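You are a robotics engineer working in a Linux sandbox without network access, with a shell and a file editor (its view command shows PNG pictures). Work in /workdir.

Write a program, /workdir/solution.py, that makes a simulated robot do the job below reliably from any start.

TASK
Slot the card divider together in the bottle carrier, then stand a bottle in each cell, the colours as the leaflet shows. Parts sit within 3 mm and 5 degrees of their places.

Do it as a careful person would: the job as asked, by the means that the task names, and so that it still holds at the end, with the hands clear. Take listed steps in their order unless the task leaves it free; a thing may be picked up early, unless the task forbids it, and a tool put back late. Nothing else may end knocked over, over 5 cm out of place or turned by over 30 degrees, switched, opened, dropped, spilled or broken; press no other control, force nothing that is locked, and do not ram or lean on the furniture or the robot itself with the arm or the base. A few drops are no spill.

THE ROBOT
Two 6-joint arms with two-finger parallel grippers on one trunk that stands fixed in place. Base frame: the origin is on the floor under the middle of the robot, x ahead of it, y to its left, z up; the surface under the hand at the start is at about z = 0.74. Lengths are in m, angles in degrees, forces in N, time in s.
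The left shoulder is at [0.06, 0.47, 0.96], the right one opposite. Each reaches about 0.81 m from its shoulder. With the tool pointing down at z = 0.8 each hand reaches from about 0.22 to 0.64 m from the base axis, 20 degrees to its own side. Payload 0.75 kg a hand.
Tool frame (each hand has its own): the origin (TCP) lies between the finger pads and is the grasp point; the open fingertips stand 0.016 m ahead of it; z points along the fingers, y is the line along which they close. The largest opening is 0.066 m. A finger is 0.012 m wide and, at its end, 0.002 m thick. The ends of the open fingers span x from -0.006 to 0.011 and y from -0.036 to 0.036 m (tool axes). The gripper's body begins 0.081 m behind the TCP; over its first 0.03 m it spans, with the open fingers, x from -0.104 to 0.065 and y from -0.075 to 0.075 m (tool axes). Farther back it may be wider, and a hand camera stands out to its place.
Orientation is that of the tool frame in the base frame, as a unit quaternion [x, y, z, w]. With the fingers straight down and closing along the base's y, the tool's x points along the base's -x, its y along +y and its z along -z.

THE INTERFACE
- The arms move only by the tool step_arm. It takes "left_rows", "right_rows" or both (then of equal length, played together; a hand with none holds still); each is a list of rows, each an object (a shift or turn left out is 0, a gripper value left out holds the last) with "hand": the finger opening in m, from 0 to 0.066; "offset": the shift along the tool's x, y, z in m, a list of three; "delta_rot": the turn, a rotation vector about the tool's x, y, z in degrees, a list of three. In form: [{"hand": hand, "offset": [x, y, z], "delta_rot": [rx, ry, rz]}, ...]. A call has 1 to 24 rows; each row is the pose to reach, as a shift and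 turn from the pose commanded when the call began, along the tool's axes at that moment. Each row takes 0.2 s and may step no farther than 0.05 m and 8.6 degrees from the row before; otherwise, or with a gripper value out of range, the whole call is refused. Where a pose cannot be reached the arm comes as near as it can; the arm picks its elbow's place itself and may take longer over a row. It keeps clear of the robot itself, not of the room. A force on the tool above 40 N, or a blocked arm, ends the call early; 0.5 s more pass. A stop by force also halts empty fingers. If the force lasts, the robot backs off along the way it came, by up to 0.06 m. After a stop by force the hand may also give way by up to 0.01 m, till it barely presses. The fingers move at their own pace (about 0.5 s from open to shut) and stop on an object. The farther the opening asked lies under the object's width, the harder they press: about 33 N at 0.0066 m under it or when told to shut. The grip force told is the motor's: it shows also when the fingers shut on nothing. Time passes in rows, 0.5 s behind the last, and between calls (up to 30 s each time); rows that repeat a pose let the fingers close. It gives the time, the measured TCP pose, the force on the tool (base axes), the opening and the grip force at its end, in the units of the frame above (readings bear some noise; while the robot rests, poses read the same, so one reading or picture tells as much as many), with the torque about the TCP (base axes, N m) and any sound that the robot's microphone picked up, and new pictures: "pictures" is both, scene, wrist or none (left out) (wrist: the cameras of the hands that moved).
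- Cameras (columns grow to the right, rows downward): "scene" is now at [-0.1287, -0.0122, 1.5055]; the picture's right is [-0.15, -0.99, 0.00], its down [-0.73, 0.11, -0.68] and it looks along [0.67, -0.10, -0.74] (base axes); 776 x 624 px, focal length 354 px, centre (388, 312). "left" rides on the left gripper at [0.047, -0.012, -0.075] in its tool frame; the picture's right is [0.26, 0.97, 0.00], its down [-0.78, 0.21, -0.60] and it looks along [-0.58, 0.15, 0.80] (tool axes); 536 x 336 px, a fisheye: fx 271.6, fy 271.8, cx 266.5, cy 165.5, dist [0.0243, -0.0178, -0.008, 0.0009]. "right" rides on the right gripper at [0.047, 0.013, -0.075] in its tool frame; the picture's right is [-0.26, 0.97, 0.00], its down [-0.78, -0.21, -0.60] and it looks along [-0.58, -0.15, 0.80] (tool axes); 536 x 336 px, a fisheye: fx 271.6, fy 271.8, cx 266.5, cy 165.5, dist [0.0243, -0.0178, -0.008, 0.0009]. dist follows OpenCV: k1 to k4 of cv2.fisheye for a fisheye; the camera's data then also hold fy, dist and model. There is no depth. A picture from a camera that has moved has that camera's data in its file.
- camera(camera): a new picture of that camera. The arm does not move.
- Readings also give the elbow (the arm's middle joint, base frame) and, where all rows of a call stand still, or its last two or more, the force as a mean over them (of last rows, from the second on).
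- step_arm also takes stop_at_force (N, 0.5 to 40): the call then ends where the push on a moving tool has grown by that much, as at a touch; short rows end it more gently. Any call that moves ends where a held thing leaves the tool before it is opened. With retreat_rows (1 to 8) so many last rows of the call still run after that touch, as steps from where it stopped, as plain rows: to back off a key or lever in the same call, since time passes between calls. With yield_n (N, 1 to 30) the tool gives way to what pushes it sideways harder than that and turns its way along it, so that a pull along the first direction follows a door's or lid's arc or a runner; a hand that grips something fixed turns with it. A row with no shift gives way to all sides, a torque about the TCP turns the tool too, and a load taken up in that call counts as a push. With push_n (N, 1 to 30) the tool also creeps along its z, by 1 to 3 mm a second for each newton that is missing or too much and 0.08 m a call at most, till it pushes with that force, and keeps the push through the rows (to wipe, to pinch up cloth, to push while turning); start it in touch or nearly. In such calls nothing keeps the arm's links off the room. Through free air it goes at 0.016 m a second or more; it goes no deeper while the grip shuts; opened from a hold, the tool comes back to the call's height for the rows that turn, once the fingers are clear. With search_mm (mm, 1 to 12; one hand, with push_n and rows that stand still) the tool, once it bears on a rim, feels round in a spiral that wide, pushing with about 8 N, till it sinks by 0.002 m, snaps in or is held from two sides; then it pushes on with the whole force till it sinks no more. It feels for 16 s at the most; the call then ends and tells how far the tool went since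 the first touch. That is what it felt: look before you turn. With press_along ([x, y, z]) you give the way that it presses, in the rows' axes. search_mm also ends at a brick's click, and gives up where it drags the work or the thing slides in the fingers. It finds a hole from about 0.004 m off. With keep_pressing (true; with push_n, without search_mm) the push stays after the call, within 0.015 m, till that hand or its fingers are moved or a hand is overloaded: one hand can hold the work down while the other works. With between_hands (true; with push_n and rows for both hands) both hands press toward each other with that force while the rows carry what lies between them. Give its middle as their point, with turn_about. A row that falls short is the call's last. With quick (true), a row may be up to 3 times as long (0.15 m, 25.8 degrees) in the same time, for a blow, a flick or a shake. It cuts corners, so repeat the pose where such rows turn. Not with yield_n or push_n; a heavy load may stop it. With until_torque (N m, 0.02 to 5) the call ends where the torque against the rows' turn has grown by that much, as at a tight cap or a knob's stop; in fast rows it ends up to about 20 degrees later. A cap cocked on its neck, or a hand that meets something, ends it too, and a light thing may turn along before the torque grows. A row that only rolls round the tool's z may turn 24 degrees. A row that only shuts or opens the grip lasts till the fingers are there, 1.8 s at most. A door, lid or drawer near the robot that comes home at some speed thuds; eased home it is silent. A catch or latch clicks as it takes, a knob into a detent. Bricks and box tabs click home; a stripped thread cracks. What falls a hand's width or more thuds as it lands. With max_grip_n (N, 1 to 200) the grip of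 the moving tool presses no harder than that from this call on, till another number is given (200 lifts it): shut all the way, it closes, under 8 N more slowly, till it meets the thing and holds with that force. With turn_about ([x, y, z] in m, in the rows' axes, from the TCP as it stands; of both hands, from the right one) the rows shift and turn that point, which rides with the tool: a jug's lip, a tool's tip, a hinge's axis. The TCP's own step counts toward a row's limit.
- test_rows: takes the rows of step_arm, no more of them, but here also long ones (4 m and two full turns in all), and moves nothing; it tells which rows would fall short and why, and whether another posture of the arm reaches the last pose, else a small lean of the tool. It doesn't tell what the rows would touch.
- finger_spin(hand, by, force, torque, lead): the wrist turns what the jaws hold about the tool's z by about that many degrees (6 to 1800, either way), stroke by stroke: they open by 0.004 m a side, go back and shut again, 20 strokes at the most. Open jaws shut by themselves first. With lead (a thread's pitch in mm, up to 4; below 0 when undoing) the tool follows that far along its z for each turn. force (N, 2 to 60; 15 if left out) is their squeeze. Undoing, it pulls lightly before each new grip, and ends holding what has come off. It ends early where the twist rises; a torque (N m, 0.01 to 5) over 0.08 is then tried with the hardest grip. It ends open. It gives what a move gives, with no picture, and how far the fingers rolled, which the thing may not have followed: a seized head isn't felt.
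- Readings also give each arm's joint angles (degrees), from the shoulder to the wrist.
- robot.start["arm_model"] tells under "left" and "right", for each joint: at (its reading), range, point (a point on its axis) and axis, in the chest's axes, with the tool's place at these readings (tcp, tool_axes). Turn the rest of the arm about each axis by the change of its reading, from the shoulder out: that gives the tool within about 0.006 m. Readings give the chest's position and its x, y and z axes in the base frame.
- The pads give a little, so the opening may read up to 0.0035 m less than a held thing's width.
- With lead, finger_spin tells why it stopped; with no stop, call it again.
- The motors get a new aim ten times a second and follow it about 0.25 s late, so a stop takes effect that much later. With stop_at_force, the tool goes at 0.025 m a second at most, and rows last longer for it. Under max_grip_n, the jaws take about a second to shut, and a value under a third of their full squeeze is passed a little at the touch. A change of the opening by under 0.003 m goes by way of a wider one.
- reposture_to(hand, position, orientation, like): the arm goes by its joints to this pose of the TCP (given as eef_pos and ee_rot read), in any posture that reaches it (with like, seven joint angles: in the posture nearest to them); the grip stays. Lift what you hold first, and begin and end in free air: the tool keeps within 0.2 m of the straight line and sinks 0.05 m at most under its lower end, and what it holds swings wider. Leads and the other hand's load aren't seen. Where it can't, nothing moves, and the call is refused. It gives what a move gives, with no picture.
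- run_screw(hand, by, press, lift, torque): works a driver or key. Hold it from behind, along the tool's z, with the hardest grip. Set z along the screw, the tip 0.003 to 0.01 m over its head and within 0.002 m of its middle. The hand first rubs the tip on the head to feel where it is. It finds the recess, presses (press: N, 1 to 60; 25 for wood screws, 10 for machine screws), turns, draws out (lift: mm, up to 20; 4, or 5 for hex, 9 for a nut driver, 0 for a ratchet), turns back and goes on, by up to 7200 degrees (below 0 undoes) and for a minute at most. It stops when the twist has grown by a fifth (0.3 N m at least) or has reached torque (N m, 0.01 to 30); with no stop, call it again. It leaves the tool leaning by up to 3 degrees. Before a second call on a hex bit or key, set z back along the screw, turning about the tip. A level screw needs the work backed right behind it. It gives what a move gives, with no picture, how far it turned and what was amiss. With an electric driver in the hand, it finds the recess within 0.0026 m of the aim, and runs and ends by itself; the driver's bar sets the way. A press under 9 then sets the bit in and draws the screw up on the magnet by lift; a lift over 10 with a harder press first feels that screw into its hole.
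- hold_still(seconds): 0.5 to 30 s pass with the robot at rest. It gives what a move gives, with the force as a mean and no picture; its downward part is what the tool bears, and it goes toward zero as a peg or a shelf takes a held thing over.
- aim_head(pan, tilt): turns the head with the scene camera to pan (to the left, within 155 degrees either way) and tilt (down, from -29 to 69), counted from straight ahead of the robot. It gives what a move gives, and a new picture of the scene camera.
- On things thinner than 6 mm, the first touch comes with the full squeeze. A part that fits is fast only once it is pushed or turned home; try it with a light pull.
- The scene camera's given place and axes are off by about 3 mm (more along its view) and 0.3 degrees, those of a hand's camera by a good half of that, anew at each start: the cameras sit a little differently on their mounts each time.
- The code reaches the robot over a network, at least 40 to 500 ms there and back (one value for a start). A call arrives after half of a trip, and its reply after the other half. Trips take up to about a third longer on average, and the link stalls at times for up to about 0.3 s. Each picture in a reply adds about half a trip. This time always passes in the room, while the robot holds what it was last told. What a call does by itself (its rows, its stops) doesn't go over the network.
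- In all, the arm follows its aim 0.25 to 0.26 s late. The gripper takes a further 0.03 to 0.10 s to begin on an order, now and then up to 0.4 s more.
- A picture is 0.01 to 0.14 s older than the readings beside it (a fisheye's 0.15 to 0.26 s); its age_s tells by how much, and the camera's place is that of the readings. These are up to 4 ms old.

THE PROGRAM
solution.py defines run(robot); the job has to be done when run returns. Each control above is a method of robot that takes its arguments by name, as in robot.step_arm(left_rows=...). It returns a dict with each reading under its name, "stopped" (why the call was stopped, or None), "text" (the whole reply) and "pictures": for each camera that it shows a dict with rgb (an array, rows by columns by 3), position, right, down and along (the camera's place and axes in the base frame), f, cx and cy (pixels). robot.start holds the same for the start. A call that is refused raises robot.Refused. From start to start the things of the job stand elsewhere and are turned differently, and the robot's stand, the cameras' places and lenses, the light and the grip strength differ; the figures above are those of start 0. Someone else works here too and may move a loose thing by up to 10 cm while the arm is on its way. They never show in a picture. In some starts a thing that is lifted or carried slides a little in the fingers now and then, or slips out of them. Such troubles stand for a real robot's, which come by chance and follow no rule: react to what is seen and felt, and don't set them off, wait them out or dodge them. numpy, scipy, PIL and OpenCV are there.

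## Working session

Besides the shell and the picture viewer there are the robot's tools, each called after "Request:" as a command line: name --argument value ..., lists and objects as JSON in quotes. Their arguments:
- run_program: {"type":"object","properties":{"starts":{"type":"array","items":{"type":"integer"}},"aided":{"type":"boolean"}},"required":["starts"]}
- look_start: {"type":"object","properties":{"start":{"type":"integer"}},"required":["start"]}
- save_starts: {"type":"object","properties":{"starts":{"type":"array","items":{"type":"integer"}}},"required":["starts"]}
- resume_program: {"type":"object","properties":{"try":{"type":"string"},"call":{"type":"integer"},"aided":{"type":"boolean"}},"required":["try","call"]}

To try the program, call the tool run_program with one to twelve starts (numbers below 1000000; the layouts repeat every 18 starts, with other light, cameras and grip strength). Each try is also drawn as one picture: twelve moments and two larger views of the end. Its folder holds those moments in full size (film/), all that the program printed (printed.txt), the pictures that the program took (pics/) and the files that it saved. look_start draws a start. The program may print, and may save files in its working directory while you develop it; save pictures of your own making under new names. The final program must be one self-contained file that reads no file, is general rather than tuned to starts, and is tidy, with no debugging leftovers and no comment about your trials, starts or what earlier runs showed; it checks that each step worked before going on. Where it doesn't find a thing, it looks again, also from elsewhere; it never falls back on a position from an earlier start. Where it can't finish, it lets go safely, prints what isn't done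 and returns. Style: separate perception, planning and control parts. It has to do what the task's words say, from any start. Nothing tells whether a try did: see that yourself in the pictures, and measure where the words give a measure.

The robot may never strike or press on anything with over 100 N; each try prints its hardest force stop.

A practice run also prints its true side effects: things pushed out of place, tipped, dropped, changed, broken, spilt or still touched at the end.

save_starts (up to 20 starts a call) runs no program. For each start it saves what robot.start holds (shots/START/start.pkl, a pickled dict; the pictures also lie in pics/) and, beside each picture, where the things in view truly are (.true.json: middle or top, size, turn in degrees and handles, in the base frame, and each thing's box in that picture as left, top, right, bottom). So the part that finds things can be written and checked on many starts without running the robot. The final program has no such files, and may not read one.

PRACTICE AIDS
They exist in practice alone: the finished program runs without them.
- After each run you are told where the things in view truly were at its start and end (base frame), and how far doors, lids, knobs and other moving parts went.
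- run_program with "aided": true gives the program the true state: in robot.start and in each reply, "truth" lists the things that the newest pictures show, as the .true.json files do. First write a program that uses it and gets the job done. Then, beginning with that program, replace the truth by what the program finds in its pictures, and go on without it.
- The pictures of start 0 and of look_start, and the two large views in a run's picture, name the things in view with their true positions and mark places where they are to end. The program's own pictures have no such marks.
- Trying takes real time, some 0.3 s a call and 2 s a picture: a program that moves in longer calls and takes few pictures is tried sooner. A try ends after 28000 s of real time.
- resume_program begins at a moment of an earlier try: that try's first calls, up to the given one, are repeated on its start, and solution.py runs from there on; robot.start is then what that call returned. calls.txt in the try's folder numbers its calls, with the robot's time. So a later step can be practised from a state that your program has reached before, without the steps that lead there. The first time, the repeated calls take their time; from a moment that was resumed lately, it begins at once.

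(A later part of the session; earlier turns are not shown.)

Request:
run_program --starts '[0,4,5,6,7,8,9,10,11,12]' --aided true

```text
start 0: the program ran to its end; ended at 573 s after 377 calls; force stops 0; side effects: none; picture: runs/010_start0/film.png
truly, at the start (base frame, m): long divider strip middle [0.59, 0.28, 0.781], turned -90.0 degrees; short divider strip middle [0.45, 0.2, 0.781], turned 0.0 degrees; short divider strip middle [0.45, 0.27, 0.781], turned 0.0 degrees; short divider strip middle [0.45, 0.34, 0.781], turned 0.0 degrees; miniature bottle middle [0.623, -0.017, 0.809], turned 0.0 degrees; miniature bottle middle [0.443, -0.308, 0.809], turned -84.0 degrees; miniature bottle middle [0.475, -0.397, 0.809], turned -82.0 degrees; miniature bottle middle [0.536, -0.238, 0.809], turned -70.0 degrees; miniature bottle middle [0.635, -0.168, 0.809], turned 117.0 degrees; miniature bottle middle [0.262, -0.214, 0.809], turned 23.0 degrees; miniature bottle middle [0.356, -0.423, 0.809], turned -129.0 degrees; miniature bottle middle [0.292, -0.337, 0.809], turned 124.0 degrees; bottle carrier middle [0.465, 0.0, 0.769], turned -90.0 degrees
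truly, at the end (base frame, m): long divider strip middle [0.466, -0.001, 0.787], turned -90.0 degrees; short divider strip middle [0.466, 0.0, 0.787], turned 0.0 degrees; short divider strip middle [0.465, -0.05, 0.787], turned 0.0 degrees; short divider strip middle [0.465, 0.05, 0.787], turned 0.0 degrees; miniature bottle middle [0.624, -0.353, 0.762], turned -133.0 degrees; miniature bottle middle [0.443, -0.308, 0.809], turned -84.0 degrees; miniature bottle middle [0.475, -0.397, 0.809], turned -82.0 degrees; miniature bottle middle [0.442, 0.025, 0.815], turned -24.0 degrees; miniature bottle middle [0.635, -0.168, 0.809], turned 117.0 degrees; miniature bottle middle [0.44, -0.024, 0.815], turned -27.0 degrees; miniature bottle middle [0.356, -0.423, 0.809], turned -129.0 degrees; miniature bottle middle [0.292, -0.337, 0.809], turned 124.0 degrees; bottle carrier middle [0.465, 0.0, 0.769], turned -90.0 degrees; pen pot middle [0.78, -0.56, 0.789], turned -90.0 degrees; leaflet middle [0.795, -0.004, 0.873], turned -89.0 degrees
Trouble: the clear bottle is blocked on its way into the front cell 1.
Trouble: the clear bottle is blocked on its way into the front cell 1.
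Trouble: the clear bottle is blocked on its way into the front cell 1.
Trouble: not seen where expected: clear bottle.
Not done: nothing sits in the front cell 1, front cell 4, back cell 2, back cell 3, back cell 1, back cell 4.

start 4: the program ran to its end; ended at 431 s after 198 calls; force stops 0; side effects: long strip is still touched; picture: runs/010_start4/film.png
truly, at the start (base frame, m): long divider strip middle [0.59, 0.28, 0.781], turned -90.0 degrees; short divider strip middle [0.45, 0.2, 0.781], turned 0.0 degrees; short divider strip middle [0.45, 0.27, 0.781], turned 0.0 degrees; short divider strip middle [0.45, 0.34, 0.781], turned 0.0 degrees; miniature bottle middle [0.299, -0.018, 0.809], turned -102.0 degrees; miniature bottle middle [0.313, -0.328, 0.809], turned 128.0 degrees; miniature bottle middle [0.435, -0.36, 0.809], turned 16.0 degrees; miniature bottle middle [0.426, -0.251, 0.809], turned 110.0 degrees; miniature bottle middle [0.212, -0.419, 0.809], turned -114.0 degrees; miniature bottle middle [0.512, -0.224, 0.809], turned 56.0 degrees; miniature bottle middle [0.591, -0.222, 0.809], turned 41.0 degrees; miniature bottle middle [0.601, -0.087, 0.809], turned -92.0 degrees; bottle carrier middle [0.465, 0.0, 0.769], turned -90.0 degrees
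truly, at the end (base frame, m): long divider strip middle [0.313, 0.567, 1.036], turned -40.0 degrees; short divider strip middle [0.45, 0.2, 0.781], turned 0.0 degrees; short divider strip middle [0.45, 0.27, 0.781], turned 0.0 degrees; short divider strip middle [0.45, 0.34, 0.781], turned 0.0 degrees; miniature bottle middle [0.299, -0.018, 0.809], turned -102.0 degrees; miniature bottle middle [0.313, -0.328, 0.809], turned 128.0 degrees; miniature bottle middle [0.435, -0.36, 0.809], turned 16.0 degrees; miniature bottle middle [0.426, -0.251, 0.809], turned 110.0 degrees; miniature bottle middle [0.212, -0.419, 0.809], turned -114.0 degrees; miniature bottle middle [0.512, -0.224, 0.809], turned 56.0 degrees; miniature bottle middle [0.591, -0.222, 0.809], turned 41.0 degrees; miniature bottle middle [0.601, -0.087, 0.809], turned -92.0 degrees
Trouble: no part found for the back cell 4.
Trouble: the long strip is blocked on its way into the long grooves.
Trouble: the long strip is blocked on its way into the long grooves.
Not done: nothing sits in the long grooves, middle slot, right slot, left slot, front cell 2, front cell 3, front cell 1, front cell 4, back cell 2, back cell 3, back cell 1, back cell 4.

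start 5: the program ran to its end; ended at 366 s after 161 calls; force stops 1, the hardest at 46 N; side effects: none; picture: runs/010_start5/film.png
truly, at the start (base frame, m): long divider strip middle [0.69, 0.33, 0.781], turned -90.0 degrees; short divider strip middle [0.55, 0.25, 0.781], turned 0.0 degrees; short divider strip middle [0.55, 0.32, 0.781], turned 0.0 degrees; short divider strip middle [0.55, 0.39, 0.781], turned 0.0 degrees; miniature bottle middle [0.42, -0.082, 0.809], turned 140.0 degrees; miniature bottle middle [0.716, -0.059, 0.809], turned -24.0 degrees; miniature bottle middle [0.618, -0.307, 0.809], turned 81.0 degrees; miniature bottle middle [0.471, -0.24, 0.809], turned -164.0 degrees; miniature bottle middle [0.526, -0.149, 0.809], turned -125.0 degrees; miniature bottle middle [0.392, -0.191, 0.809], turned 89.0 degrees; miniature bottle middle [0.481, -0.422, 0.809], turned 13.0 degrees; miniature bottle middle [0.794, -0.309, 0.809], turned -161.0 degrees; bottle carrier middle [0.565, 0.05, 0.769], turned -90.0 degrees
truly, at the end (base frame, m): long divider strip middle [0.69, 0.329, 0.781], turned -90.0 degrees; short divider strip middle [0.55, 0.25, 0.781], turned 0.0 degrees; short divider strip middle [0.55, 0.32, 0.781], turned 0.0 degrees; short divider strip middle [0.55, 0.39, 0.781], turned 0.0 degrees; miniature bottle middle [0.42, -0.082, 0.809], turned 140.0 degrees; miniature bottle middle [0.716, -0.059, 0.809], turned -24.0 degrees; miniature bottle middle [0.618, -0.307, 0.809], turned 81.0 degrees; miniature bottle middle [0.471, -0.24, 0.809], turned -164.0 degrees; miniature bottle middle [0.292, 0.093, 0.809], turned -116.0 degrees; miniature bottle middle [0.392, -0.191, 0.809], turned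 89.0 degrees; miniature bottle middle [0.481, -0.422, 0.809], turned 13.0 degrees; miniature bottle middle [0.794, -0.309, 0.809], turned -161.0 degrees
Trouble: the left arm stopped: stopped in row 6 (left hand): the force on the tool passed its limit at 46 N (the readings are from after the stop); the commanded pose is now the measured one.
Trouble: not seen where expected: long strip.
Trouble: not seen where expected: long strip.
Not done: nothing sits in the long grooves, middle slot, right slot, left slot, front cell 2, front cell 3, front cell 1, front cell 4, back cell 2, back cell 3, back cell 1, back cell 4.

start 6: the program ran to its end; ended at 1239 s after 642 calls; force stops 1, the hardest at 52 N; side effects: none; picture: runs/010_start6/film.png
truly, at the start (base frame, m): long divider strip middle [0.69, 0.28, 0.781], turned -90.0 degrees; short divider strip middle [0.55, 0.2, 0.781], turned 0.0 degrees; short divider strip middle [0.55, 0.27, 0.781], turned 0.0 degrees; short divider strip middle [0.55, 0.34, 0.781], turned 0.0 degrees; miniature bottle middle [0.556, -0.206, 0.809], turned -174.0 degrees; miniature bottle middle [0.616, -0.328, 0.809], turned -87.0 degrees; miniature bottle middle [0.671, -0.222, 0.809], turned -26.0 degrees; miniature bottle middle [0.436, -0.442, 0.809], turned 102.0 degrees; miniature bottle middle [0.511, -0.284, 0.809], turned 70.0 degrees; miniature bottle middle [0.615, -0.418, 0.809], turned 66.0 degrees; miniature bottle middle [0.4, -0.188, 0.809], turned 161.0 degrees; miniature bottle middle [0.485, 0.152, 0.809], turned -35.0 degrees; bottle carrier middle [0.565, 0.0, 0.769], turned -90.0 degrees
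truly, at the end (base frame, m): long divider strip middle [0.567, 0.0, 0.787], turned -90.0 degrees; short divider strip middle [0.567, 0.05, 0.787], turned 0.0 degrees; short divider strip middle [0.567, 0.0, 0.787], turned 0.0 degrees; short divider strip middle [0.567, -0.049, 0.787], turned 180.0 degrees; miniature bottle middle [0.541, 0.077, 0.815], turned -63.0 degrees; miniature bottle middle [0.616, -0.328, 0.809], turned -87.0 degrees; miniature bottle middle [0.543, 0.026, 0.815], turned 13.0 degrees; miniature bottle middle [0.436, -0.442, 0.809], turned 102.0 degrees; miniature bottle middle [0.592, 0.027, 0.815], turned 130.0 degrees; miniature bottle middle [0.542, -0.024, 0.815], turned 76.0 degrees; miniature bottle middle [0.542, -0.073, 0.815], turned 131.0 degrees; miniature bottle middle [0.263, -0.087, 0.809], turned -74.0 degrees
Trouble: the left arm stopped: stopped in row 6 (left hand): the force on the tool passed its limit at 52 N (the readings are from after the stop); the commanded pose is now the measured one.
Trouble: the long strip is blocked on its way into the long grooves.
Trouble: no way to fill the back cell 3.
Trouble: no way to fill the back cell 3.
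Trouble: no way to fill the back cell 3.
Not done: nothing sits in the back cell 3, back cell 1, back cell 4.

start 7: the program ran to its end; ended at 970 s after 646 calls; force stops 0; side effects: none; picture: runs/010_start7/film.png
truly, at the start (base frame, m): long divider strip middle [0.64, 0.23, 0.781], turned -90.0 degrees; short divider strip middle [0.5, 0.15, 0.781], turned 0.0 degrees; short divider strip middle [0.5, 0.22, 0.781], turned 0.0 degrees; short divider strip middle [0.5, 0.29, 0.781], turned 0.0 degrees; miniature bottle middle [0.249, -0.348, 0.809], turned -130.0 degrees; miniature bottle middle [0.572, -0.562, 0.809], turned 137.0 degrees; miniature bottle middle [0.324, -0.54, 0.809], turned 123.0 degrees; miniature bottle middle [0.626, -0.171, 0.809], turned -13.0 degrees; miniature bottle middle [0.391, -0.132, 0.809], turned -117.0 degrees; miniature bottle middle [0.595, -0.369, 0.809], turned -168.0 degrees; miniature bottle middle [0.448, -0.258, 0.809], turned 130.0 degrees; miniature bottle middle [0.305, -0.227, 0.809], turned -77.0 degrees; bottle carrier middle [0.515, -0.05, 0.769], turned -90.0 degrees
truly, at the end (base frame, m): long divider strip middle [0.513, -0.05, 0.787], turned -90.0 degrees; short divider strip middle [0.513, -0.05, 0.787], turned -179.0 degrees; short divider strip middle [0.514, -0.1, 0.787], turned -180.0 degrees; short divider strip middle [0.513, 0.0, 0.787], turned 0.0 degrees; miniature bottle middle [0.489, 0.027, 0.815], turned -93.0 degrees; miniature bottle middle [0.54, -0.126, 0.815], turned -173.0 degrees; miniature bottle middle [0.54, -0.073, 0.815], turned -156.0 degrees; miniature bottle middle [0.489, -0.024, 0.815], turned 8.0 degrees; miniature bottle middle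 [0.537, -0.026, 0.815], turned -164.0 degrees; miniature bottle middle [0.487, -0.074, 0.815], turned -148.0 degrees; miniature bottle middle [0.49, -0.126, 0.815], turned 116.0 degrees; miniature bottle middle [0.537, 0.026, 0.815], turned -78.0 degrees
Trouble: the amber bottle has not gone home in the front cell 3.
Trouble: the amber bottle is blocked on its way into the back cell 2.
Done: the divider and all bottles are in place.

start 8: the program ran to its end; ended at 1078 s after 630 calls; force stops 0; side effects: none; picture: runs/010_start8/film.png
truly, at the start (base frame, m): long divider strip middle [0.59, 0.18, 0.781], turned -90.0 degrees; short divider strip middle [0.45, 0.1, 0.781], turned 0.0 degrees; short divider strip middle [0.45, 0.17, 0.781], turned 0.0 degrees; short divider strip middle [0.45, 0.24, 0.781], turned 0.0 degrees; miniature bottle middle [0.285, -0.098, 0.809], turned 90.0 degrees; miniature bottle middle [0.357, -0.344, 0.809], turned -5.0 degrees; miniature bottle middle [0.553, -0.518, 0.809], turned 11.0 degrees; miniature bottle middle [0.587, -0.322, 0.809], turned -165.0 degrees; miniature bottle middle [0.591, -0.238, 0.809], turned 85.0 degrees; miniature bottle middle [0.462, -0.426, 0.809], turned -119.0 degrees; miniature bottle middle [0.713, -0.407, 0.809], turned -46.0 degrees; miniature bottle middle [0.354, 0.022, 0.809], turned 102.0 degrees; bottle carrier middle [0.465, -0.1, 0.769], turned -90.0 degrees
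truly, at the end (base frame, m): long divider strip middle [0.466, -0.1, 0.787], turned -90.0 degrees; short divider strip middle [0.466, -0.051, 0.787], turned 1.0 degrees; short divider strip middle [0.467, -0.1, 0.787], turned -180.0 degrees; short divider strip middle [0.467, -0.15, 0.787], turned -180.0 degrees; miniature bottle middle [0.491, -0.176, 0.815], turned 90.0 degrees; miniature bottle middle [0.44, -0.028, 0.815], turned -6.0 degrees; miniature bottle middle [0.491, -0.125, 0.815], turned 76.0 degrees; miniature bottle middle [0.442, -0.075, 0.815], turned -134.0 degrees; miniature bottle middle [0.492, -0.075, 0.815], turned 126.0 degrees; miniature bottle middle [0.443, -0.124, 0.815], turned -98.0 degrees; miniature bottle middle [0.492, -0.024, 0.815], turned 14.0 degrees; miniature bottle middle [0.443, -0.175, 0.815], turned 63.0 degrees
Done: the divider and all bottles are in place.

start 9: the program ran to its end; ended at 919 s after 575 calls; force stops 0; side effects: none; picture: runs/010_start9/film.png
truly, at the start (base frame, m): long divider strip middle [0.59, 0.38, 0.781], turned -90.0 degrees; short divider strip middle [0.45, 0.3, 0.781], turned 0.0 degrees; short divider strip middle [0.45, 0.37, 0.781], turned 0.0 degrees; short divider strip middle [0.45, 0.44, 0.781], turned 0.0 degrees; miniature bottle middle [0.243, -0.149, 0.809], turned 91.0 degrees; miniature bottle middle [0.332, 0.09, 0.809], turned -131.0 degrees; miniature bottle middle [0.711, -0.323, 0.809], turned -35.0 degrees; miniature bottle middle [0.59, -0.088, 0.809], turned -14.0 degrees; miniature bottle middle [0.543, -0.153, 0.809], turned 178.0 degrees; miniature bottle middle [0.498, -0.399, 0.809], turned -157.0 degrees; miniature bottle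 middle [0.234, -0.062, 0.809], turned 81.0 degrees; miniature bottle middle [0.682, -0.142, 0.809], turned -118.0 degrees; bottle carrier middle [0.465, 0.1, 0.769], turned -90.0 degrees; gripper bell middle [0.498, -1.046, 0.775], turned -90.0 degrees; buffer ring middle [0.415, -1.046, 0.744], turned -90.0 degrees; gripper bell middle [0.498, -1.132, 0.775], turned -90.0 degrees
truly, at the end (base frame, m): long divider strip middle [0.468, 0.1, 0.787], turned -90.0 degrees; short divider strip middle [0.468, 0.1, 0.787], turned 0.0 degrees; short divider strip middle [0.469, 0.05, 0.787], turned 180.0 degrees; short divider strip middle [0.469, 0.149, 0.787], turned -180.0 degrees; miniature bottle middle [0.442, 0.172, 0.815], turned 101.0 degrees; miniature bottle middle [0.493, 0.026, 0.815], turned -160.0 degrees; miniature bottle middle [0.494, 0.074, 0.815], turned 25.0 degrees; miniature bottle middle [0.444, 0.124, 0.815], turned 35.0 degrees; miniature bottle middle [0.493, 0.125, 0.815], turned -112.0 degrees; miniature bottle middle [0.445, 0.073, 0.815], turned -147.0 degrees; miniature bottle middle [0.493, 0.175, 0.815], turned 81.0 degrees; miniature bottle middle [0.443, 0.026, 0.815], turned -78.0 degrees
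Done: the divider and all bottles are in place.

start 10: the program ran to its end; ended at 992 s after 619 calls; force stops 0; side effects: none; picture: runs/010_start10/film.png
truly, at the start (base frame, m): long divider strip middle [0.64, 0.23, 0.781], turned -90.0 degrees; short divider strip middle [0.5, 0.15, 0.781], turned 0.0 degrees; short divider strip middle [0.5, 0.22, 0.781], turned 0.0 degrees; short divider strip middle [0.5, 0.29, 0.781], turned 0.0 degrees; miniature bottle middle [0.549, -0.342, 0.809], turned -122.0 degrees; miniature bottle middle [0.638, -0.557, 0.809], turned 147.0 degrees; miniature bottle middle [0.397, -0.512, 0.809], turned -106.0 degrees; miniature bottle middle [0.642, -0.232, 0.809], turned 165.0 degrees; miniature bottle middle [0.686, -0.109, 0.809], turned 98.0 degrees; miniature bottle middle [0.508, -0.427, 0.809], turned 166.0 degrees; miniature bottle middle [0.382, -0.351, 0.809], turned -114.0 degrees; miniature bottle middle [0.426, -0.208, 0.809], turned 79.0 degrees; bottle carrier middle [0.515, -0.05, 0.769], turned -90.0 degrees
truly, at the end (base frame, m): long divider strip middle [0.515, -0.049, 0.787], turned -90.0 degrees; short divider strip middle [0.516, -0.049, 0.787], turned 0.0 degrees; short divider strip middle [0.516, -0.099, 0.787], turned -180.0 degrees; short divider strip middle [0.516, 0.001, 0.787], turned 0.0 degrees; miniature bottle middle [0.492, 0.027, 0.815], turned -41.0 degrees; miniature bottle middle [0.541, -0.123, 0.815], turned -174.0 degrees; miniature bottle middle [0.54, -0.075, 0.815], turned -36.0 degrees; miniature bottle middle [0.491, -0.025, 0.815], turned -175.0 degrees; miniature bottle middle [0.541, -0.023, 0.815], turned 148.0 degrees; miniature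 bottle middle [0.491, -0.072, 0.815], turned -179.0 degrees; miniature bottle middle [0.491, -0.124, 0.815], turned -104.0 degrees; miniature bottle middle [0.542, 0.026, 0.815], turned 118.0 degrees
Trouble: not seen where expected: carrier or amber bottle.
Done: the divider and all bottles are in place.

start 11: the program ran to its end; ended at 1060 s after 643 calls; force stops 0; side effects: none; picture: runs/010_start11/film.png
truly, at the start (base frame, m): long divider strip middle [0.59, 0.23, 0.781], turned -90.0 degrees; short divider strip middle [0.45, 0.15, 0.781], turned 0.0 degrees; short divider strip middle [0.45, 0.22, 0.781], turned 0.0 degrees; short divider strip middle [0.45, 0.29, 0.781], turned 0.0 degrees; miniature bottle middle [0.625, -0.108, 0.809], turned 23.0 degrees; miniature bottle middle [0.538, -0.373, 0.809], turned 23.0 degrees; miniature bottle middle [0.292, -0.325, 0.809], turned 51.0 degrees; miniature bottle middle [0.402, -0.296, 0.809], turned -82.0 degrees; miniature bottle middle [0.628, -0.335, 0.809], turned -32.0 degrees; miniature bottle middle [0.476, -0.507, 0.809], turned 175.0 degrees; miniature bottle middle [0.294, -0.13, 0.809], turned -30.0 degrees; miniature bottle middle [0.28, -0.023, 0.809], turned -99.0 degrees; bottle carrier middle [0.465, -0.05, 0.769], turned -90.0 degrees
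truly, at the end (base frame, m): long divider strip middle [0.465, -0.05, 0.787], turned -90.0 degrees; short divider strip middle [0.466, -0.05, 0.787], turned 0.0 degrees; short divider strip middle [0.466, -0.1, 0.787], turned -180.0 degrees; short divider strip middle [0.465, -0.001, 0.787], turned -179.0 degrees; miniature bottle middle [0.438, 0.022, 0.815], turned 63.0 degrees; miniature bottle middle [0.491, -0.125, 0.815], turned 54.0 degrees; miniature bottle middle [0.491, -0.075, 0.815], turned 61.0 degrees; miniature bottle middle [0.44, -0.025, 0.815], turned -92.0 degrees; miniature bottle middle [0.491, -0.025, 0.815], turned -1.0 degrees; miniature bottle middle [0.442, -0.077, 0.815], turned -145.0 degrees; miniature bottle middle [0.44, -0.125, 0.815], turned -39.0 degrees; miniature bottle middle [0.49, 0.026, 0.815], turned -69.0 degrees
Trouble: the blue bottle is blocked on its way into the back cell 1.
Done: the divider and all bottles are in place.

start 12: the program ran to its end; ended at 409 s after 187 calls; force stops 0; side effects: none; picture: runs/010_start12/film.png
truly, at the start (base frame, m): long divider strip middle [0.59, 0.18, 0.781], turned -90.0 degrees; short divider strip middle [0.45, 0.1, 0.781], turned 0.0 degrees; short divider strip middle [0.45, 0.17, 0.781], turned 0.0 degrees; short divider strip middle [0.45, 0.24, 0.781], turned 0.0 degrees; miniature bottle middle [0.318, -0.138, 0.809], turned 109.0 degrees; miniature bottle middle [0.469, -0.487, 0.809], turned 38.0 degrees; miniature bottle middle [0.332, -0.494, 0.809], turned -61.0 degrees; miniature bottle middle [0.421, -0.262, 0.809], turned 146.0 degrees; miniature bottle middle [0.453, -0.374, 0.809], turned -11.0 degrees; miniature bottle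 middle [0.596, -0.232, 0.809], turned -65.0 degrees; miniature bottle middle [0.601, -0.402, 0.809], turned -141.0 degrees; miniature bottle middle [0.607, -0.038, 0.809], turned -108.0 degrees; bottle carrier middle [0.465, -0.1, 0.769], turned -90.0 degrees
truly, at the end (base frame, m): long divider strip middle [0.465, -0.101, 0.787], turned -90.0 degrees; short divider strip middle [0.465, -0.101, 0.787], turned -180.0 degrees; short divider strip middle [0.386, 0.122, 0.741], turned -124.0 degrees; short divider strip middle [0.45, 0.24, 0.781], turned 0.0 degrees; miniature bottle middle [0.66, -0.301, 0.809], turned 99.0 degrees; miniature bottle middle [0.469, -0.487, 0.809], turned 38.0 degrees; miniature bottle middle [0.332, -0.494, 0.809], turned -61.0 degrees; miniature bottle middle [0.421, -0.262, 0.809], turned 146.0 degrees; miniature bottle middle [0.453, -0.374, 0.809], turned -11.0 degrees; miniature bottle middle [0.596, -0.232, 0.809], turned -65.0 degrees; miniature bottle middle [0.601, -0.402, 0.809], turned -141.0 degrees; miniature bottle middle [0.607, -0.038, 0.809], turned -108.0 degrees; bottle carrier middle [0.465, -0.101, 0.769], turned -90.0 degrees
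Trouble: the left arm stopped: stopped in row 13 (left hand): the held thing left the tool; the commanded pose is now the measured one.
Trouble: the left arm has no free way.
Trouble: the left arm has no free way.
Trouble: the left arm has no free way.
Not done: nothing sits in the right slot, left slot, front cell 2, front cell 3, front cell 1, front cell 4, back cell 2, back cell 3, back cell 1, back cell 4.
```

```bash
cd /workdir; tail -22 runs/010_start12/trace.txt | cut -c1-230; echo; grep -n -B16 "blocked" runs/010_start4/trace.txt | head -24 | cut -c1-330
```

```text
[165 360s] SEAT short strip middle slot 0.7 [0.3 0.8 0.3] err[ 0.2  0.6 -0.2] lean 0.2/0
[165 360s] PLAN 1.0s ('short strip', array([450. , 171.3, 740. ]), 'right slot', [('left', 35, 1.6), ('right', 35, 1.8)])
[166 368s]     mv l 16 free [421.  170.8 974. ] e [-0.1 -1.  -1.1 -0.2  0.1 -0. ] F [2.5, -2.5, -0.5] q [-50.  10. 101.  34.  52. 110.]
[168 369s]   look True short strip [0.94] err[-1.3 -0.1 -0.5] lean 0.0/0 moved [ 0.  -0.1  0.   0.   0.   0. ] [-1.1  0.3  0.   0.   0.  -1.1]
[169 373s]     mv l 9 free [419.9 171.7 847. ] e [ 0.4  1.2  1.5 -0.2 -0.1  0.2] F [-0.1, -1.2, 2.0] q [-50.  22. 111.  51.  35.  88.]
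[171 374s]   look True short strip [0.84] err[-0.4 -0.5 -0.5] lean 0.0/0 moved [-0.1 -0.1  0.5  0.1 -0.   0. ] [ 0.9 -0.4  0.   0.   0.   0.1]
[172 377s]     mv l 4 free [420.9 171.2 812. ] e [-1.7  0.9 -0.8  0.4  0.1  0.2] F [-0.9, 0.8, 1.0] q [-50.  27. 111.  58.  32.  80.]
[173 378s]     mv l 1 free [420.9 171.2 812. ] e [-1.6 -0.4 -0.8  0.2  0.  -0. ] F [-1.9, 2.0, 1.4] q [-50.  28. 111.  58.  32.  80.]
[174 379s]     mv l 1 free [420.9 171.2 812. ] e [ 0.2 -0.9 -0.4 -0.  -0.1 -0.3] F [0.2, 0.8, -1.1] q [-50.  28. 111.  58.  32.  80.]
[175 380s]     grip l 0.0 0.0017 e [ 0.5  0.3  0.5 -0.1  0.1  0.3] F [-1.3, 0.9, 0.4]
[176 383s]     mv l 11 free [421.5 170.6 974.1] e [ 0.6  0.3 -1.   0.1  0.2  0.1] F [0.1, 0.0, -2.4] q [-50.  10. 101.  34.  51. 111.]
[176 383s] PLAN 0.2s ('short strip', array([450.2, 170.9, 901. ]), 'right slot', [('left', 35, 1.1), ('right', 35, 1.8)])
[178 393s] STOP/SOUND stopped in row 13 (left hand): the held thing left the tool; the commanded pose is now the measured one []
[178 393s] !! Trouble: the left arm stopped: stopped in row 13 (left hand): the held thing left the tool; the commanded pose is now the measured one.
[179 395s]     grip l 0.016 0.0157 e [ 0.3  1.1 -0.6  0.4 -0.2 -0.2] F [-1.5, 2.5, 0.2]
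[181 397s]     mv r 2 free [434.  -96.3 932. ] e [-1.3 -0.1 -4.  -0.5  0.5 -0.1] F [0.1, 0.3, -1.3] q [  57.   24.   90.  -39.   49. -105.]
[183 404s]     mv r 23 free [ 313.3 -555.6 1075.6] e [-0.4  1.4 -0.2  0.2 -0.1  0.3] F [2.3, 0.2, 0.8] q [ -20.  -20.  108.    0.   88. -105.]
[183 404s] !! Trouble: the left arm has no free way.
[185 407s] !! Trouble: the left arm has no free way.
[187 409s] !! Trouble: the left arm has no free way.
[187 409s] !! Not done: nothing sits in the right slot, left slot, front cell 2, front cell 3, front cell 1, front cell 4, back cell 2, back cell 3, back cell 1, back cell 4.
[187 409s] END cpu 38.668364105

145-[151 355s]     grip l 0.0 0.0017 e [-0.1  0.  -1.4 -0.  -0.   0.1] F [0.0, 0.5, 1.5]
146-[152 358s]     mv l 11 free [585.  306.2 973.5] e [-1.  -0.8 -1.9 -0.   0.1 -0.3] F [-0.3, -0.9, -1.9] q [ -5.  40.  53. -36.  86. -91.]
147-[152 358s] PLAN 0.1s ('long strip', array([583.8, 279.1, 900.2]), 'long grooves', [('left', 35, 0.5)])
148-[153 362s]     mv l 13 free [460.1  27.8 979.5] e [ 1.2 -0.  -2.1  0.  -0.2 -0. ] F [6.0, -4.9, 1.5] q [ -38.   37.   57.  -31.   67. -119.]
149-[155 370s]     mv r 30 free [238.3  38.6 922.6] e [-1.  -1.2  0.1 -0.1 -0.2  0.1] F [-1.4, -4.6, -0.1] q [ 80.  36.  68. -30.  75.  86.]
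150-[156 372s]     mv l 6 free [460.1  27.8 890.5] e [ 1.3 -0.5 -0.4 -0.  -0.2  0.1] F [0.6, -0.4, 1.3] q [ -38.   41.   67.  -35.   55. -111.]
151-[159 374s]   look True long strip [0.75, 0.69] err[-0.3 -0.5  0. ] lean 0.3/0 | carrier [0.94, 0.58] true[0.465, 0.0]-90 off[-5.7  1.2  0.5] | mat [0.96, 0.96]  moved [ 0.7  0.   0.1 -0.  -0.   0. ] [-0.7  0.2  0.4  0.  -0.  -0. ] [-0.7 -0.3  0.   0.   0.   0. ] [-0.   0.4  0.6  0.2  0.   0. ]
152-[160 376s]     mv l 2 free [460.1  26.2 879.6] e [ 0.6  1.5 -2.  -0.   0.3  0.2] F [-1.8, 2.7, -0.4] q [ -39.   43.   66.  -33.   56. -113.]
153-[161 377s]     mv l 1 free [460.1  26.2 879.6] e [1.  0.  1.  0.2 0.2 0.2] F [-3.1, 1.7, -1.9] q [ -39.   43.   65.  -32.   57. -114.]
154-[162 378s]     mv l 1 free [460.1  26.2 879.6] e [ 0.7 -1.5  1.8 -0.4  0.1  0.1] F [4.4, -3.9, -0.3] q [ -39.   43.   65.  -33.   56. -113.]
155-[165 380s]   look True long strip [0.71, 0.71] err[-0.7  0.2  0.4] lean 2.3/2 | carrier [0.86, 0.55] true[0.465, 0.0]-90 off[-5.8  1.1  0.5] | mat [0.95, 0.96]  moved [ 0.4  0.1 -0.1 -0.   0.   0. ] [-0.6 -0.   0.4 -0.  -0.  -0. ] [-0.  -0.1  0.   0.   0.   0.1] [0.4 0.1 0.2 0.1 0.1 0. ]
156-[166 382s]     mv l 1 free [459.9  26.  879.3] e [ 1.  -0.5  0.7 -0.  -0.2 -0. ] F [4.2, -3.6, -2.2] q [ -39.   43.   65.  -32.   56. -113.]
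157-[167 383s]     mv l 1 free [459.9  26.  879.3] e [-0.1 -0.2 -1.2  0.1 -0.1 -0. ] F [4.8, -4.3, -1.1] q [ -39.   43.   66.  -32.   56. -113.]
158-[168 384s]     mv l 3 touch [459.9  26.2 869.3] e [-2.3  0.2  0.1 -0.   0.  -0.1] F [-1.0, 0.5, 1.1] q [ -39.   43.   67.  -33.   54. -112.]
159-[169 386s]     mv l 2 touch [459.9  22.1 868.3] e [-1.5  3.7 -1.5  0.2  0.3 -0. ] F [-4.9, 5.9, 0.8] q [ -39.   43.   66.  -33.   55. -112.]
160-[170 387s]     mv l 4 touch [459.9  24.9 853.7] e [ 0.2 -1.2  8.2 -0.7 -0.2  0.4] F [2.1, -3.4, 4.4] q [ -38.   43.   69.  -38.   51. -107.]
161:[170 387s] !! Trouble: the long strip is blocked on its way into the long grooves.
162-[171 390s]     mv l 8 free [460.1  23.7 972.4] e [-1.8  2.1 -2.4  0.3  0.3 -0.1] F [-0.1, -0.6, -2.3] q [ -38.   37.   60.  -32.   65. -118.]
163-[173 392s] PLAN 0.1s ('long strip', array([457.9,  -0.7, 900. ]), 'long grooves', [('left', 35, 0.4)])
164-[174 394s]     mv l 4 free [459.9  26.9 978.7] e [-0.2  0.8 -3.2  0.3  0.3 -0.1] F [-4.8, 3.8, -1.4] q [ -38.   37.   58.  -31.   67. -119.]
165-[175 396s]     mv r 4 free [237.6  38.2 922.6] e [ 0.7  0.3  0.3  0.1 -0.  -0.1] F [-0.3, 2.9, -0.8] q [ 80.  36.  67. -30.  75.  86.]
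166-[176 398s]     mv l 6 free [459.9  26.9 889.7] e [-0.1  1.5 -1.  -0.2 -0.3  0.1] F [0.4, -0.6, 1.5] q [ -38.   41.   68.  -36.   54. -110.]
167-[179 399s]   look True long strip [0.74, 0.77] err[ 0.1  0.3 -0.1] lean 4.8/5 | carrier [0.9, 0.55] true[0.465, -0.001]-90 off[-5.6  0.8  0.5] | mat [0.94, 0.96]  moved [ 0.5  0.1 -0.1  0.   0.   0. ] [-0.8  0.2  0.3 -0.  -0.  -0. ] [ 0.1 -1.2  0.   0.   0.   0.2] [ 0.5 -0.   0.9  4.9 -0.   0.1]
168-[180 401s]     mv l 2 free [459.9  24.9 878.4] e [-0.8 -1.1  0.3  0.1 -0.2  0.1] F [0.8, -1.7, 1.1] q [ -38.   42.   70.  -39.   52. -107.]
```

```bash
cd /workdir && grep -n -B20 "blocked" runs/010_start0/trace.txt | head -21 | cut -c1-330; tail -12 runs/010_start0/trace.txt | cut -c1-200; grep -h "STOP/SOUND" runs/010*/trace.txt | cut -c1-200
```

```text
243-[298 472s]     mv r 11 free [ 608.3  -27.4 1035.6] e [-0.8 -0.7 -3.6 -0.4  0.5 -0.1] F [0.1, 1.2, -2.6] q [  42.   52.   26.  -13.   58. -162.]
244-[298 472s] PLAN 0.2s ('clear bottle', array([604.8, -29.3, 898.4]), 'front cell 1', [('right', 49, 2.3)])
245-[299 478s]     mv l 20 free [ 305.1  569.4 1073. ] e [-0.8 -0.6  0.4  0.1 -0.   0.4] F [2.1, 0.3, 1.2] q [ 20. -20. 108.   0.  88.  10.]
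246-[300 480s]     mv r 10 free [ 434.7   65.9 1041.6] e [-2.3 -1.8 16.4  1.6 -0.3  0.1] F [1.3, 1.4, 0.7] q [  66.   49.   27.  -42.   77. -119.]
247-[301 484s]     mv l 17 free [405.  250.  970.6] e [-0.6  0.5  0.5  0.  -0.2 -0. ] F [-2.5, 1.0, -0.5] q [-24.   9.  97. -19.  71.  72.]
248-[302 486s]     mv r 5 free [440.1  77.6 983.6] e [-0.6  1.7  0.1 -0.1 -0.   0.4] F [3.6, 6.4, 0.3] q [  66.   54.   32.  -45.   70. -113.]
249-[305 487s]   look True clear bottle [0.58, 0.46] err[-0.1 -0.1  0.5] lean 0.3/0 | carrier [0.83, 0.97] true[0.466, 0.0]-90 off[-2.5  2.8  0.5] | mat [0.96, 0.97]  moved [-0.3 -0.2 -0.   0.   0.  -0. ] [ 0.5 -0.3 -0.1 -0.  -0.   0.1] [-0.1  0.4 -0.   0.   0.   0.1] [-0.8 -0.1  0.8 -0.2 -0.1 -0. ]
250-[306 489s]     mv r 2 free [437.5  80.9 970.8] e [-0.  -0.1  3.5  0.4 -0.2 -0.1] F [1.3, 1.0, 0.8] q [  66.   53.   34.  -45.   69. -111.]
251-[307 490s]     mv r 1 free [437.5  80.9 970.8] e [ 0.1  1.2 -1.   0.3 -0.1  0.2] F [0.0, -0.5, 0.1] q [  66.   54.   34.  -45.   68. -111.]
252-[308 491s]     mv r 1 free [437.5  80.9 970.8] e [-0.4 -0.3 -1.7 -0.3  0.2 -0. ] F [-2.8, -6.7, -0.9] q [  66.   54.   34.  -45.   69. -111.]
253-[311 492s]   look True clear bottle [0.64, 0.48] err[-1.  -0.6 -0.8] lean 1.5/1 | carrier [0.89, 0.97] true[0.466, 0.0]-90 off[-2.4  2.7  0.5] | mat [0.96, 0.97]  moved [-0.3  0.  -0.   0.1  0.  -0. ] [ 0.6 -0.1 -0.1 -0.  -0.1  0.1] [ 0.1 -0.1 -0.   0.   0.  -0. ] [-0.1 -0.1 -0.6 -0.2  1.2 -0. ]
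254-[312 494s]     mv r 1 free [437.4  81.  971.4] e [ 0.7 -1.5 -4.8 -0.5  0.3 -0.2] F [4.7, 7.3, -1.5] q [  66.   53.   36.  -47.   68. -109.]
255-[313 494s]     mv r 1 free [437.4  81.  971.4] e [ 0.9 -0.9 -1.1 -0.1 -0.1 -0.1] F [0.0, 0.8, -2.4] q [  67.   53.   36.  -47.   67. -109.]
256-[314 495s]     mv r 1 free [437.4  81.  971.4] e [ 0.1 -0.1 -0.3  0.  -0.1  0. ] F [2.8, 6.0, -0.8] q [  67.   53.   36.  -47.   67. -109.]
257-[317 496s]   look True clear bottle [0.7, 0.39] err[-0.9 -1.1 -0.5] lean 0.2/1 | carrier [0.88, 0.97] true[0.466, 0.0]-90 off[-2.5  2.8  0.5] | mat [0.96, 0.97]  moved [ 0.1 -0.2  0.   0.   0.  -0. ] [ 0.4 -0.  -0.2 -0.  -0.1  0.1] [-0.1  0.1  0.   0.   0.   0.1] [ 0.2 -0.2 -0.4 -0.2  0.2 -0. ]
258-[318 498s]     mv r 1 free [437.1  81.  971.8] e [-0.6 -0.6 -3.1 -0.   0.1  0. ] F [4.4, 8.3, -0.9] q [  67.   52.   38.  -47.   66. -108.]
259-[319 499s]     mv r 1 free [437.1  81.  971.8] e [-0.4 -0.6 -0.  -0.2  0.   0.1] F [-1.8, -5.3, -1.3] q [  67.   52.   37.  -47.   67. -109.]
260-[320 500s]     mv r 1 free [437.1  81.  971.8] e [-0.4 -0.8 -0.3 -0.2  0.  -0. ] F [-2.5, -6.5, -2.0] q [  67.   53.   37.  -47.   67. -109.]
261-[321 501s]     mv r 4 touch [437.1  81.  951.8] e [-0.2 -0.1  0.5 -0.1  0.1 -0.1] F [-0.2, 0.7, -0.5] q [  67.   53.   40.  -48.   65. -106.]
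262-[322 503s]     mv r 7 touch [441.1  77.  920.8] e [ 0.5  2.   6.4  0.  -0.4 -0.2] F [-1.3, -0.7, 3.5] q [  66.   54.   44.  -51.   61. -103.]
263:[322 503s] !! Trouble: the clear bottle is blocked on its way into the front cell 1.
[366 555s]     mv r 8 free [ 449.1   79.8 1040.4] e [-0.5 -0.1  1.  -0.2  0.1  0.3] F [-3.1, -5.7, -2.3] q [  64.   45.   40.  -40.   60. -123.]
[368 562s]     mv r 18 free [ 598.9 -329.5 1040.9] e [ 0.8  0.  -3.7 -0.2  0.4  0.1] F [4.7, 2.3, -0.6] q [ 29.  29.  66. -50.  73. -96.]
[369 564s]     mv r 9 free [ 598.9 -329.5  908.9] e [-0.5 -2.   0.2  0.1 -0.2 -0.3] F [0.3, 0.7, 0.8] q [ 29.  35.  80. -59.  60. -77.]
[371 566s]   look True clear bottle [0.74] err[ 17.8 -17.4 -12.7] lean 0.4/20 moved [ 0. -0.  0. -0.  0.  0.] [ 1.6 -0.8 -3.1  0.3  0.4 -0. ]
[372 567s]     mv r 2 free [ 597.3 -328.7  888. ] e [-1.   1.5  0.5  0.1  0.3  0.2] F [1.0, 0.4, 1.3] q [ 30.  37.  81. -60.  58. -74.]
[373 568s]     mv r 3 touch [ 597.3 -328.7  880. ] e [-0.4  0.7  0.9  0.1 -0.2 -0.1] F [0.3, 0.2, 0.4] q [ 30.  38.  82. -61.  58. -73.]
[374 569s]     grip r 0.036 0.036 e [ 0.6 -1.1  0.1 -0.3 -0.1  0.2] F [-0.9, 0.2, 1.0]
[375 571s]     mv r 7 free [ 597.4 -329.1  976.1] e [ 0.9 -1.2  1.9 -0.  -0.2 -0. ] F [0.0, 0.4, -1.3] q [ 30.  30.  76. -55.  66. -86.]
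[377 572s]   look False clear bottle [0.04] err[-22.6  19.9  46.5] lean 0.0/90 moved [0. 0. 0. 0. 0. 0.] [ 0. -0.  0.  0.  0.  0.]
[377 572s] !! Trouble: not seen where expected: clear bottle.
[377 572s] !! Not done: nothing sits in the front cell 1, front cell 4, back cell 2, back cell 3, back cell 1, back cell 4.
[377 572s] END cpu 50.912606227
[178 393s] STOP/SOUND stopped in row 13 (left hand): the held thing left the tool; the commanded pose is now the measured one []
[92 204s] STOP/SOUND stopped in row 6 (left hand): the force on the tool passed its limit at 46 N (the readings are from after the stop); the commanded pose is now the measured one []
[92 205s] STOP/SOUND stopped in row 6 (left hand): the force on the tool passed its limit at 52 N (the readings are from after the stop); the commanded pose is now the measured one []
```

```bash
cd /workdir && python3 dev/replay.py runs/010_start0 runs/010_start12 & cd /workdir; python3 dev/replay.py runs/010_start4 runs/010_start5; wait; awk -F'[][ ]' '$2>=323 && $2<=366' runs/010_start0/trace.txt | grep -v "free" | cut -c1-175; sed -n '/^\[86/,$p' runs/010_start5/trace.txt | grep -v "carrier \[" | head -12 | cut -c1-200; grep -B4 "not seen" runs/010_start5/trace.txt | cut -c1-200;  sed -n '/^\[8[6-9]/,/^\[93/p' runs/010_start6/trace.txt | cut -c1-200
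```

```text
runs/010_start0 66 [377]
runs/010_start12 37 []
runs/010_start4 51 []
runs/010_start5 45 [127, 158]
[325 507s] PLAN 0.3s ('clear bottle', array([437.6,  71. , 904.7]), 'front cell 1', [('right', 50, 1.8)])
[331 514s]   look True clear bottle [0.83, 0.27] err[ 6.5  0.8 -4. ] lean 3.7/0 | carrier [0.8, 0.95] true[0.466, 0.0]-90 off[-2.4  2.8  0.5] | mat [0.96, 0.97]  moved [ 0.2  
[335 517s]   look True clear bottle [0.83, 0.24] err[ 6.3  0.9 -4.3] lean 0.1/4 | carrier [0.91, 0.87] true[0.466, 0.0]-90 off[-2.3  2.7  0.5] | mat [0.97, 0.97]  moved [-0.2 
[337 520s]     mv r 4 touch [436.3  80.5 955.4] e [ 0.9 -0.8  1.7 -0.2  0.2 -0.1] F [2.0, 4.3, -0.9] q [  66.   55.   33.  -43.   69. -112.]
[338 522s]     mv r 8 touch [440.3  76.5 924.4] e [ 2.  -0.1  3.7  0.2 -0.6  0.1] F [0.5, 2.0, 4.9] q [  65.   54.   41.  -45.   63. -107.]
[339 525s]     mv r 9 touch [439.3  77.5 886.4] e [16.6 -1.6 38.   2.4 -3.5 -0.5] F [4.9, 1.2, 15.5] q [  65.   54.   43.  -49.   59. -103.]
[339 525s] !! Trouble: the clear bottle is blocked on its way into the front cell 1.
[342 529s] PLAN 0.3s ('clear bottle', array([456.3,  73.1, 899.5]), 'front cell 1', [('right', 46, 2.2)])
[348 535s]   look True clear bottle [0.79, 0.2] err[16.3  6.6 -8.1] lean 0.7/15 | carrier [0.46, 0.91] true[0.465, 0.0]-90 off[-1.5  3.   0.5] | mat [0.76, 0.92]  moved [ 0.3 
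[354 540s]   look True clear bottle [0.75, 0.2] err[13.2  5.3 -8.5] lean 2.2/14 | carrier [0.62, 0.92] true[0.465, 0.0]-90 off[-1.3  3.1  0.5] | mat [0.75, 0.84]  moved [-0.1 
[359 544s]   look True clear bottle [0.79, 0.11] err[14.3  5.5 -7.9] lean 0.8/12 | carrier [0.47, 0.9] true[0.465, 0.0]-90 off[-1.4  3.1  0.5] | mat [0.65, 0.93]  moved [ 0.3 
[362 547s]     mv r 4 touch [434.   80.1 956.9] e [ 0.6  0.2  0.8  0.   0.  -0. ] F [-0.1, 0.5, 0.0] q [  65.   46.   52.  -44.   53. -114.]
[363 550s]     mv r 7 touch [438.   76.1 925.9] e [-4.8  4.6  4.1  0.7 -0.1  0.3] F [-0.9, 1.7, 2.2] q [  65.   46.   56.  -47.   49. -110.]
[364 552s]     mv r 9 touch [437.   77.1 887.9] e [12.1  2.7 38.5  3.  -2.9 -0.2] F [2.1, 0.0, 15.5] q [  64.   47.   57.  -52.   45. -105.]
[364 552s] !! Trouble: the clear bottle is blocked on its way into the front cell 1.
[86 194s]   look True long strip [0.95] err[ 0.2 -0.8 -0.5] lean 0.0/0 moved [ 0.1  0.1 -0.1  0.   0.   0. ] [-1.6 -1.4  0.   0.   0.   0.3]
[87 198s]     mv l 9 free [690.7 405.4 863.8] e [ 0.   0.2  1.1  0.2  0.  -0. ] F [-0.4, -0.1, 1.3] q [  4.  61.  33. -31.  78. -78.]
[89 199s]   look True long strip [0.92] err[-0.6 -1.4 -0.5] lean 0.0/0 moved [ 0.   0.2 -0.1  0.  -0.1  0. ] [-0.8 -0.6 -0.   0.   0.  -0.1]
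[90 201s]     mv l 3 free [690.1 404.8 828.8] e [-0.7 -0.8 -0.  -0.2  0.1  0.2] F [1.4, -0.4, 1.1] q [  4.  62.  37. -32.  74. -76.]
[91 202s]     grip l 0.0 0.0026 e [-0.4 -0.3 -1.2 -0.   0.2 -0. ] F [-4.9, 0.4, 2.3]
[92 204s] STOP/SOUND stopped in row 6 (left hand): the force on the tool passed its limit at 46 N (the readings are from after the stop); the commanded pose is now the measured one []
[93 205s]     grip l 0.022 0.0219 e [ 0.1  1.1 -1.3  0.4 -0.   0. ] F [1.8, 0.3, 1.0]
[93 205s] !! Trouble: the left arm stopped: stopped in row 6 (left hand): the force on the tool passed its limit at 46 N (the readings are from after the stop); the commanded pose is now the measured 
[94 208s]     mv l 7 free [680.4 403.  932. ] e [ -2.    2.2 -17.7   0.5   1.9   0.2] F [-0.2, 0.0, -1.5] q [  3.  59.  26. -29.  88. -86.]
[97 214s]     mv l 19 free [ 318.8  564.5 1079.2] e [-0.   1.6  0.2 -0.2 -0.1  0.1] F [3.1, 0.2, 1.5] q [ 20. -20. 108.  -0.  88. -86.]
[99 222s]     mv r 30 free [ 320.1 -560.  1077.7] e [ 0.2 -0.   0.1 -0.1 -0.1  0.2] F [2.8, -0.5, 1.9] q [-20. -20. 108.  -0.  88. 132.]
[103 232s]     mv r 28 free [ 170.4  -89.5 1028.5] e [ 0.1 -2.4 -0.6 -0.2  0.1 -0.1] F [-1.1, -4.1, -2.8] q [72. 12. 82.  5. 93. 44.]
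[124 271s]     clear bottle [723.3 -60.1] 0.77 err[ 0.6 -0.  -0.5] lean 0.0/0
[124 271s] PLAN 0.6s ('long strip', array([506.5, 319. , 740. ]), 'long grooves', [('left', 42, 3.7)])
[125 284s]     mv l 12 free [481.5 319.  974. ] e [-1.1 -1.1 -0.8 -0.2 -0.   0.1] F [2.4, -2.3, -0.7] q [-27.  -1. 120.  39.  29. 123.]
[127 285s]   look False long strip [0.39] err[-190.2   -9.    -0.5] lean 0.0/0 moved [-0.  0.  0.  0. -0. -0.] [ 0.  0.  0.  0.  0. -0.]
[127 285s] !! Trouble: not seen where expected: long strip.
--
[155 343s]     clear bottle [722.7 -59.7] 0.64 err[-0.7  0.4 -0.5] lean 0.0/0
[155 343s] PLAN 1.2s ('long strip', array([510. , 389.4, 740. ]), 'long grooves', [('left', 42, 6.0)])
[156 358s]     mv l 16 free [485.  389.5 974. ] e [ 0.6  0.8 -0.4 -0.   0.2  0.1] F [2.4, -0.5, -0.5] q [-14.  -5. 124.  25.  22. 145.]
[158 360s]   look False long strip [0.27] err[-187.4   61.5   -0.5] lean 0.0/0 moved [-0.  0.  0.  0.  0.  0.] [-0. -0.  0.  0.  0.  0.]
[158 360s] !! Trouble: not seen where expected: long strip.
[86 196s]   look True long strip [0.95] err[-1.  -0.5 -0.5] lean 0.0/0 moved [ 0.1  0.1 -0.   0.   0.   0. ] [-0.5 -1.1  0.   0.   0.   0.1]
[87 199s]     mv l 9 free [690.8 357.7 863.8] e [ 1.4  0.6  2.1  0.1 -0.3  0. ] F [2.4, 0.2, 1.4] q [ -3.  62.  30. -26.  78. -82.]
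[89 200s]   look True long strip [0.96] err[-1.5 -0.6 -0.5] lean 0.0/0 moved [ 0.1  0.  -0.1 -0.  -0.   0. ] [-0.5 -0.   0.   0.   0.  -0. ]
[90 202s]     mv l 4 free [690.3 357.6 828.8] e [-0.5 -0.1 -1.4 -0.   0.   0.2] F [-0.1, -0.3, 1.4] q [ -3.  63.  35. -27.  73. -79.]
[91 203s]     grip l 0.0 0.0024 e [-0.8 -0.2 -0.6 -0.2  0.3 -0. ] F [-5.3, 0.2, 1.2]
[92 205s] STOP/SOUND stopped in row 6 (left hand): the force on the tool passed its limit at 52 N (the readings are from after the stop); the commanded pose is now the measured one []
[93 206s]     grip l 0.022 0.0218 e [-4.4  0.3 -0.4 -0.   1.1 -0.5] F [-5.5, 0.4, -1.0]
```

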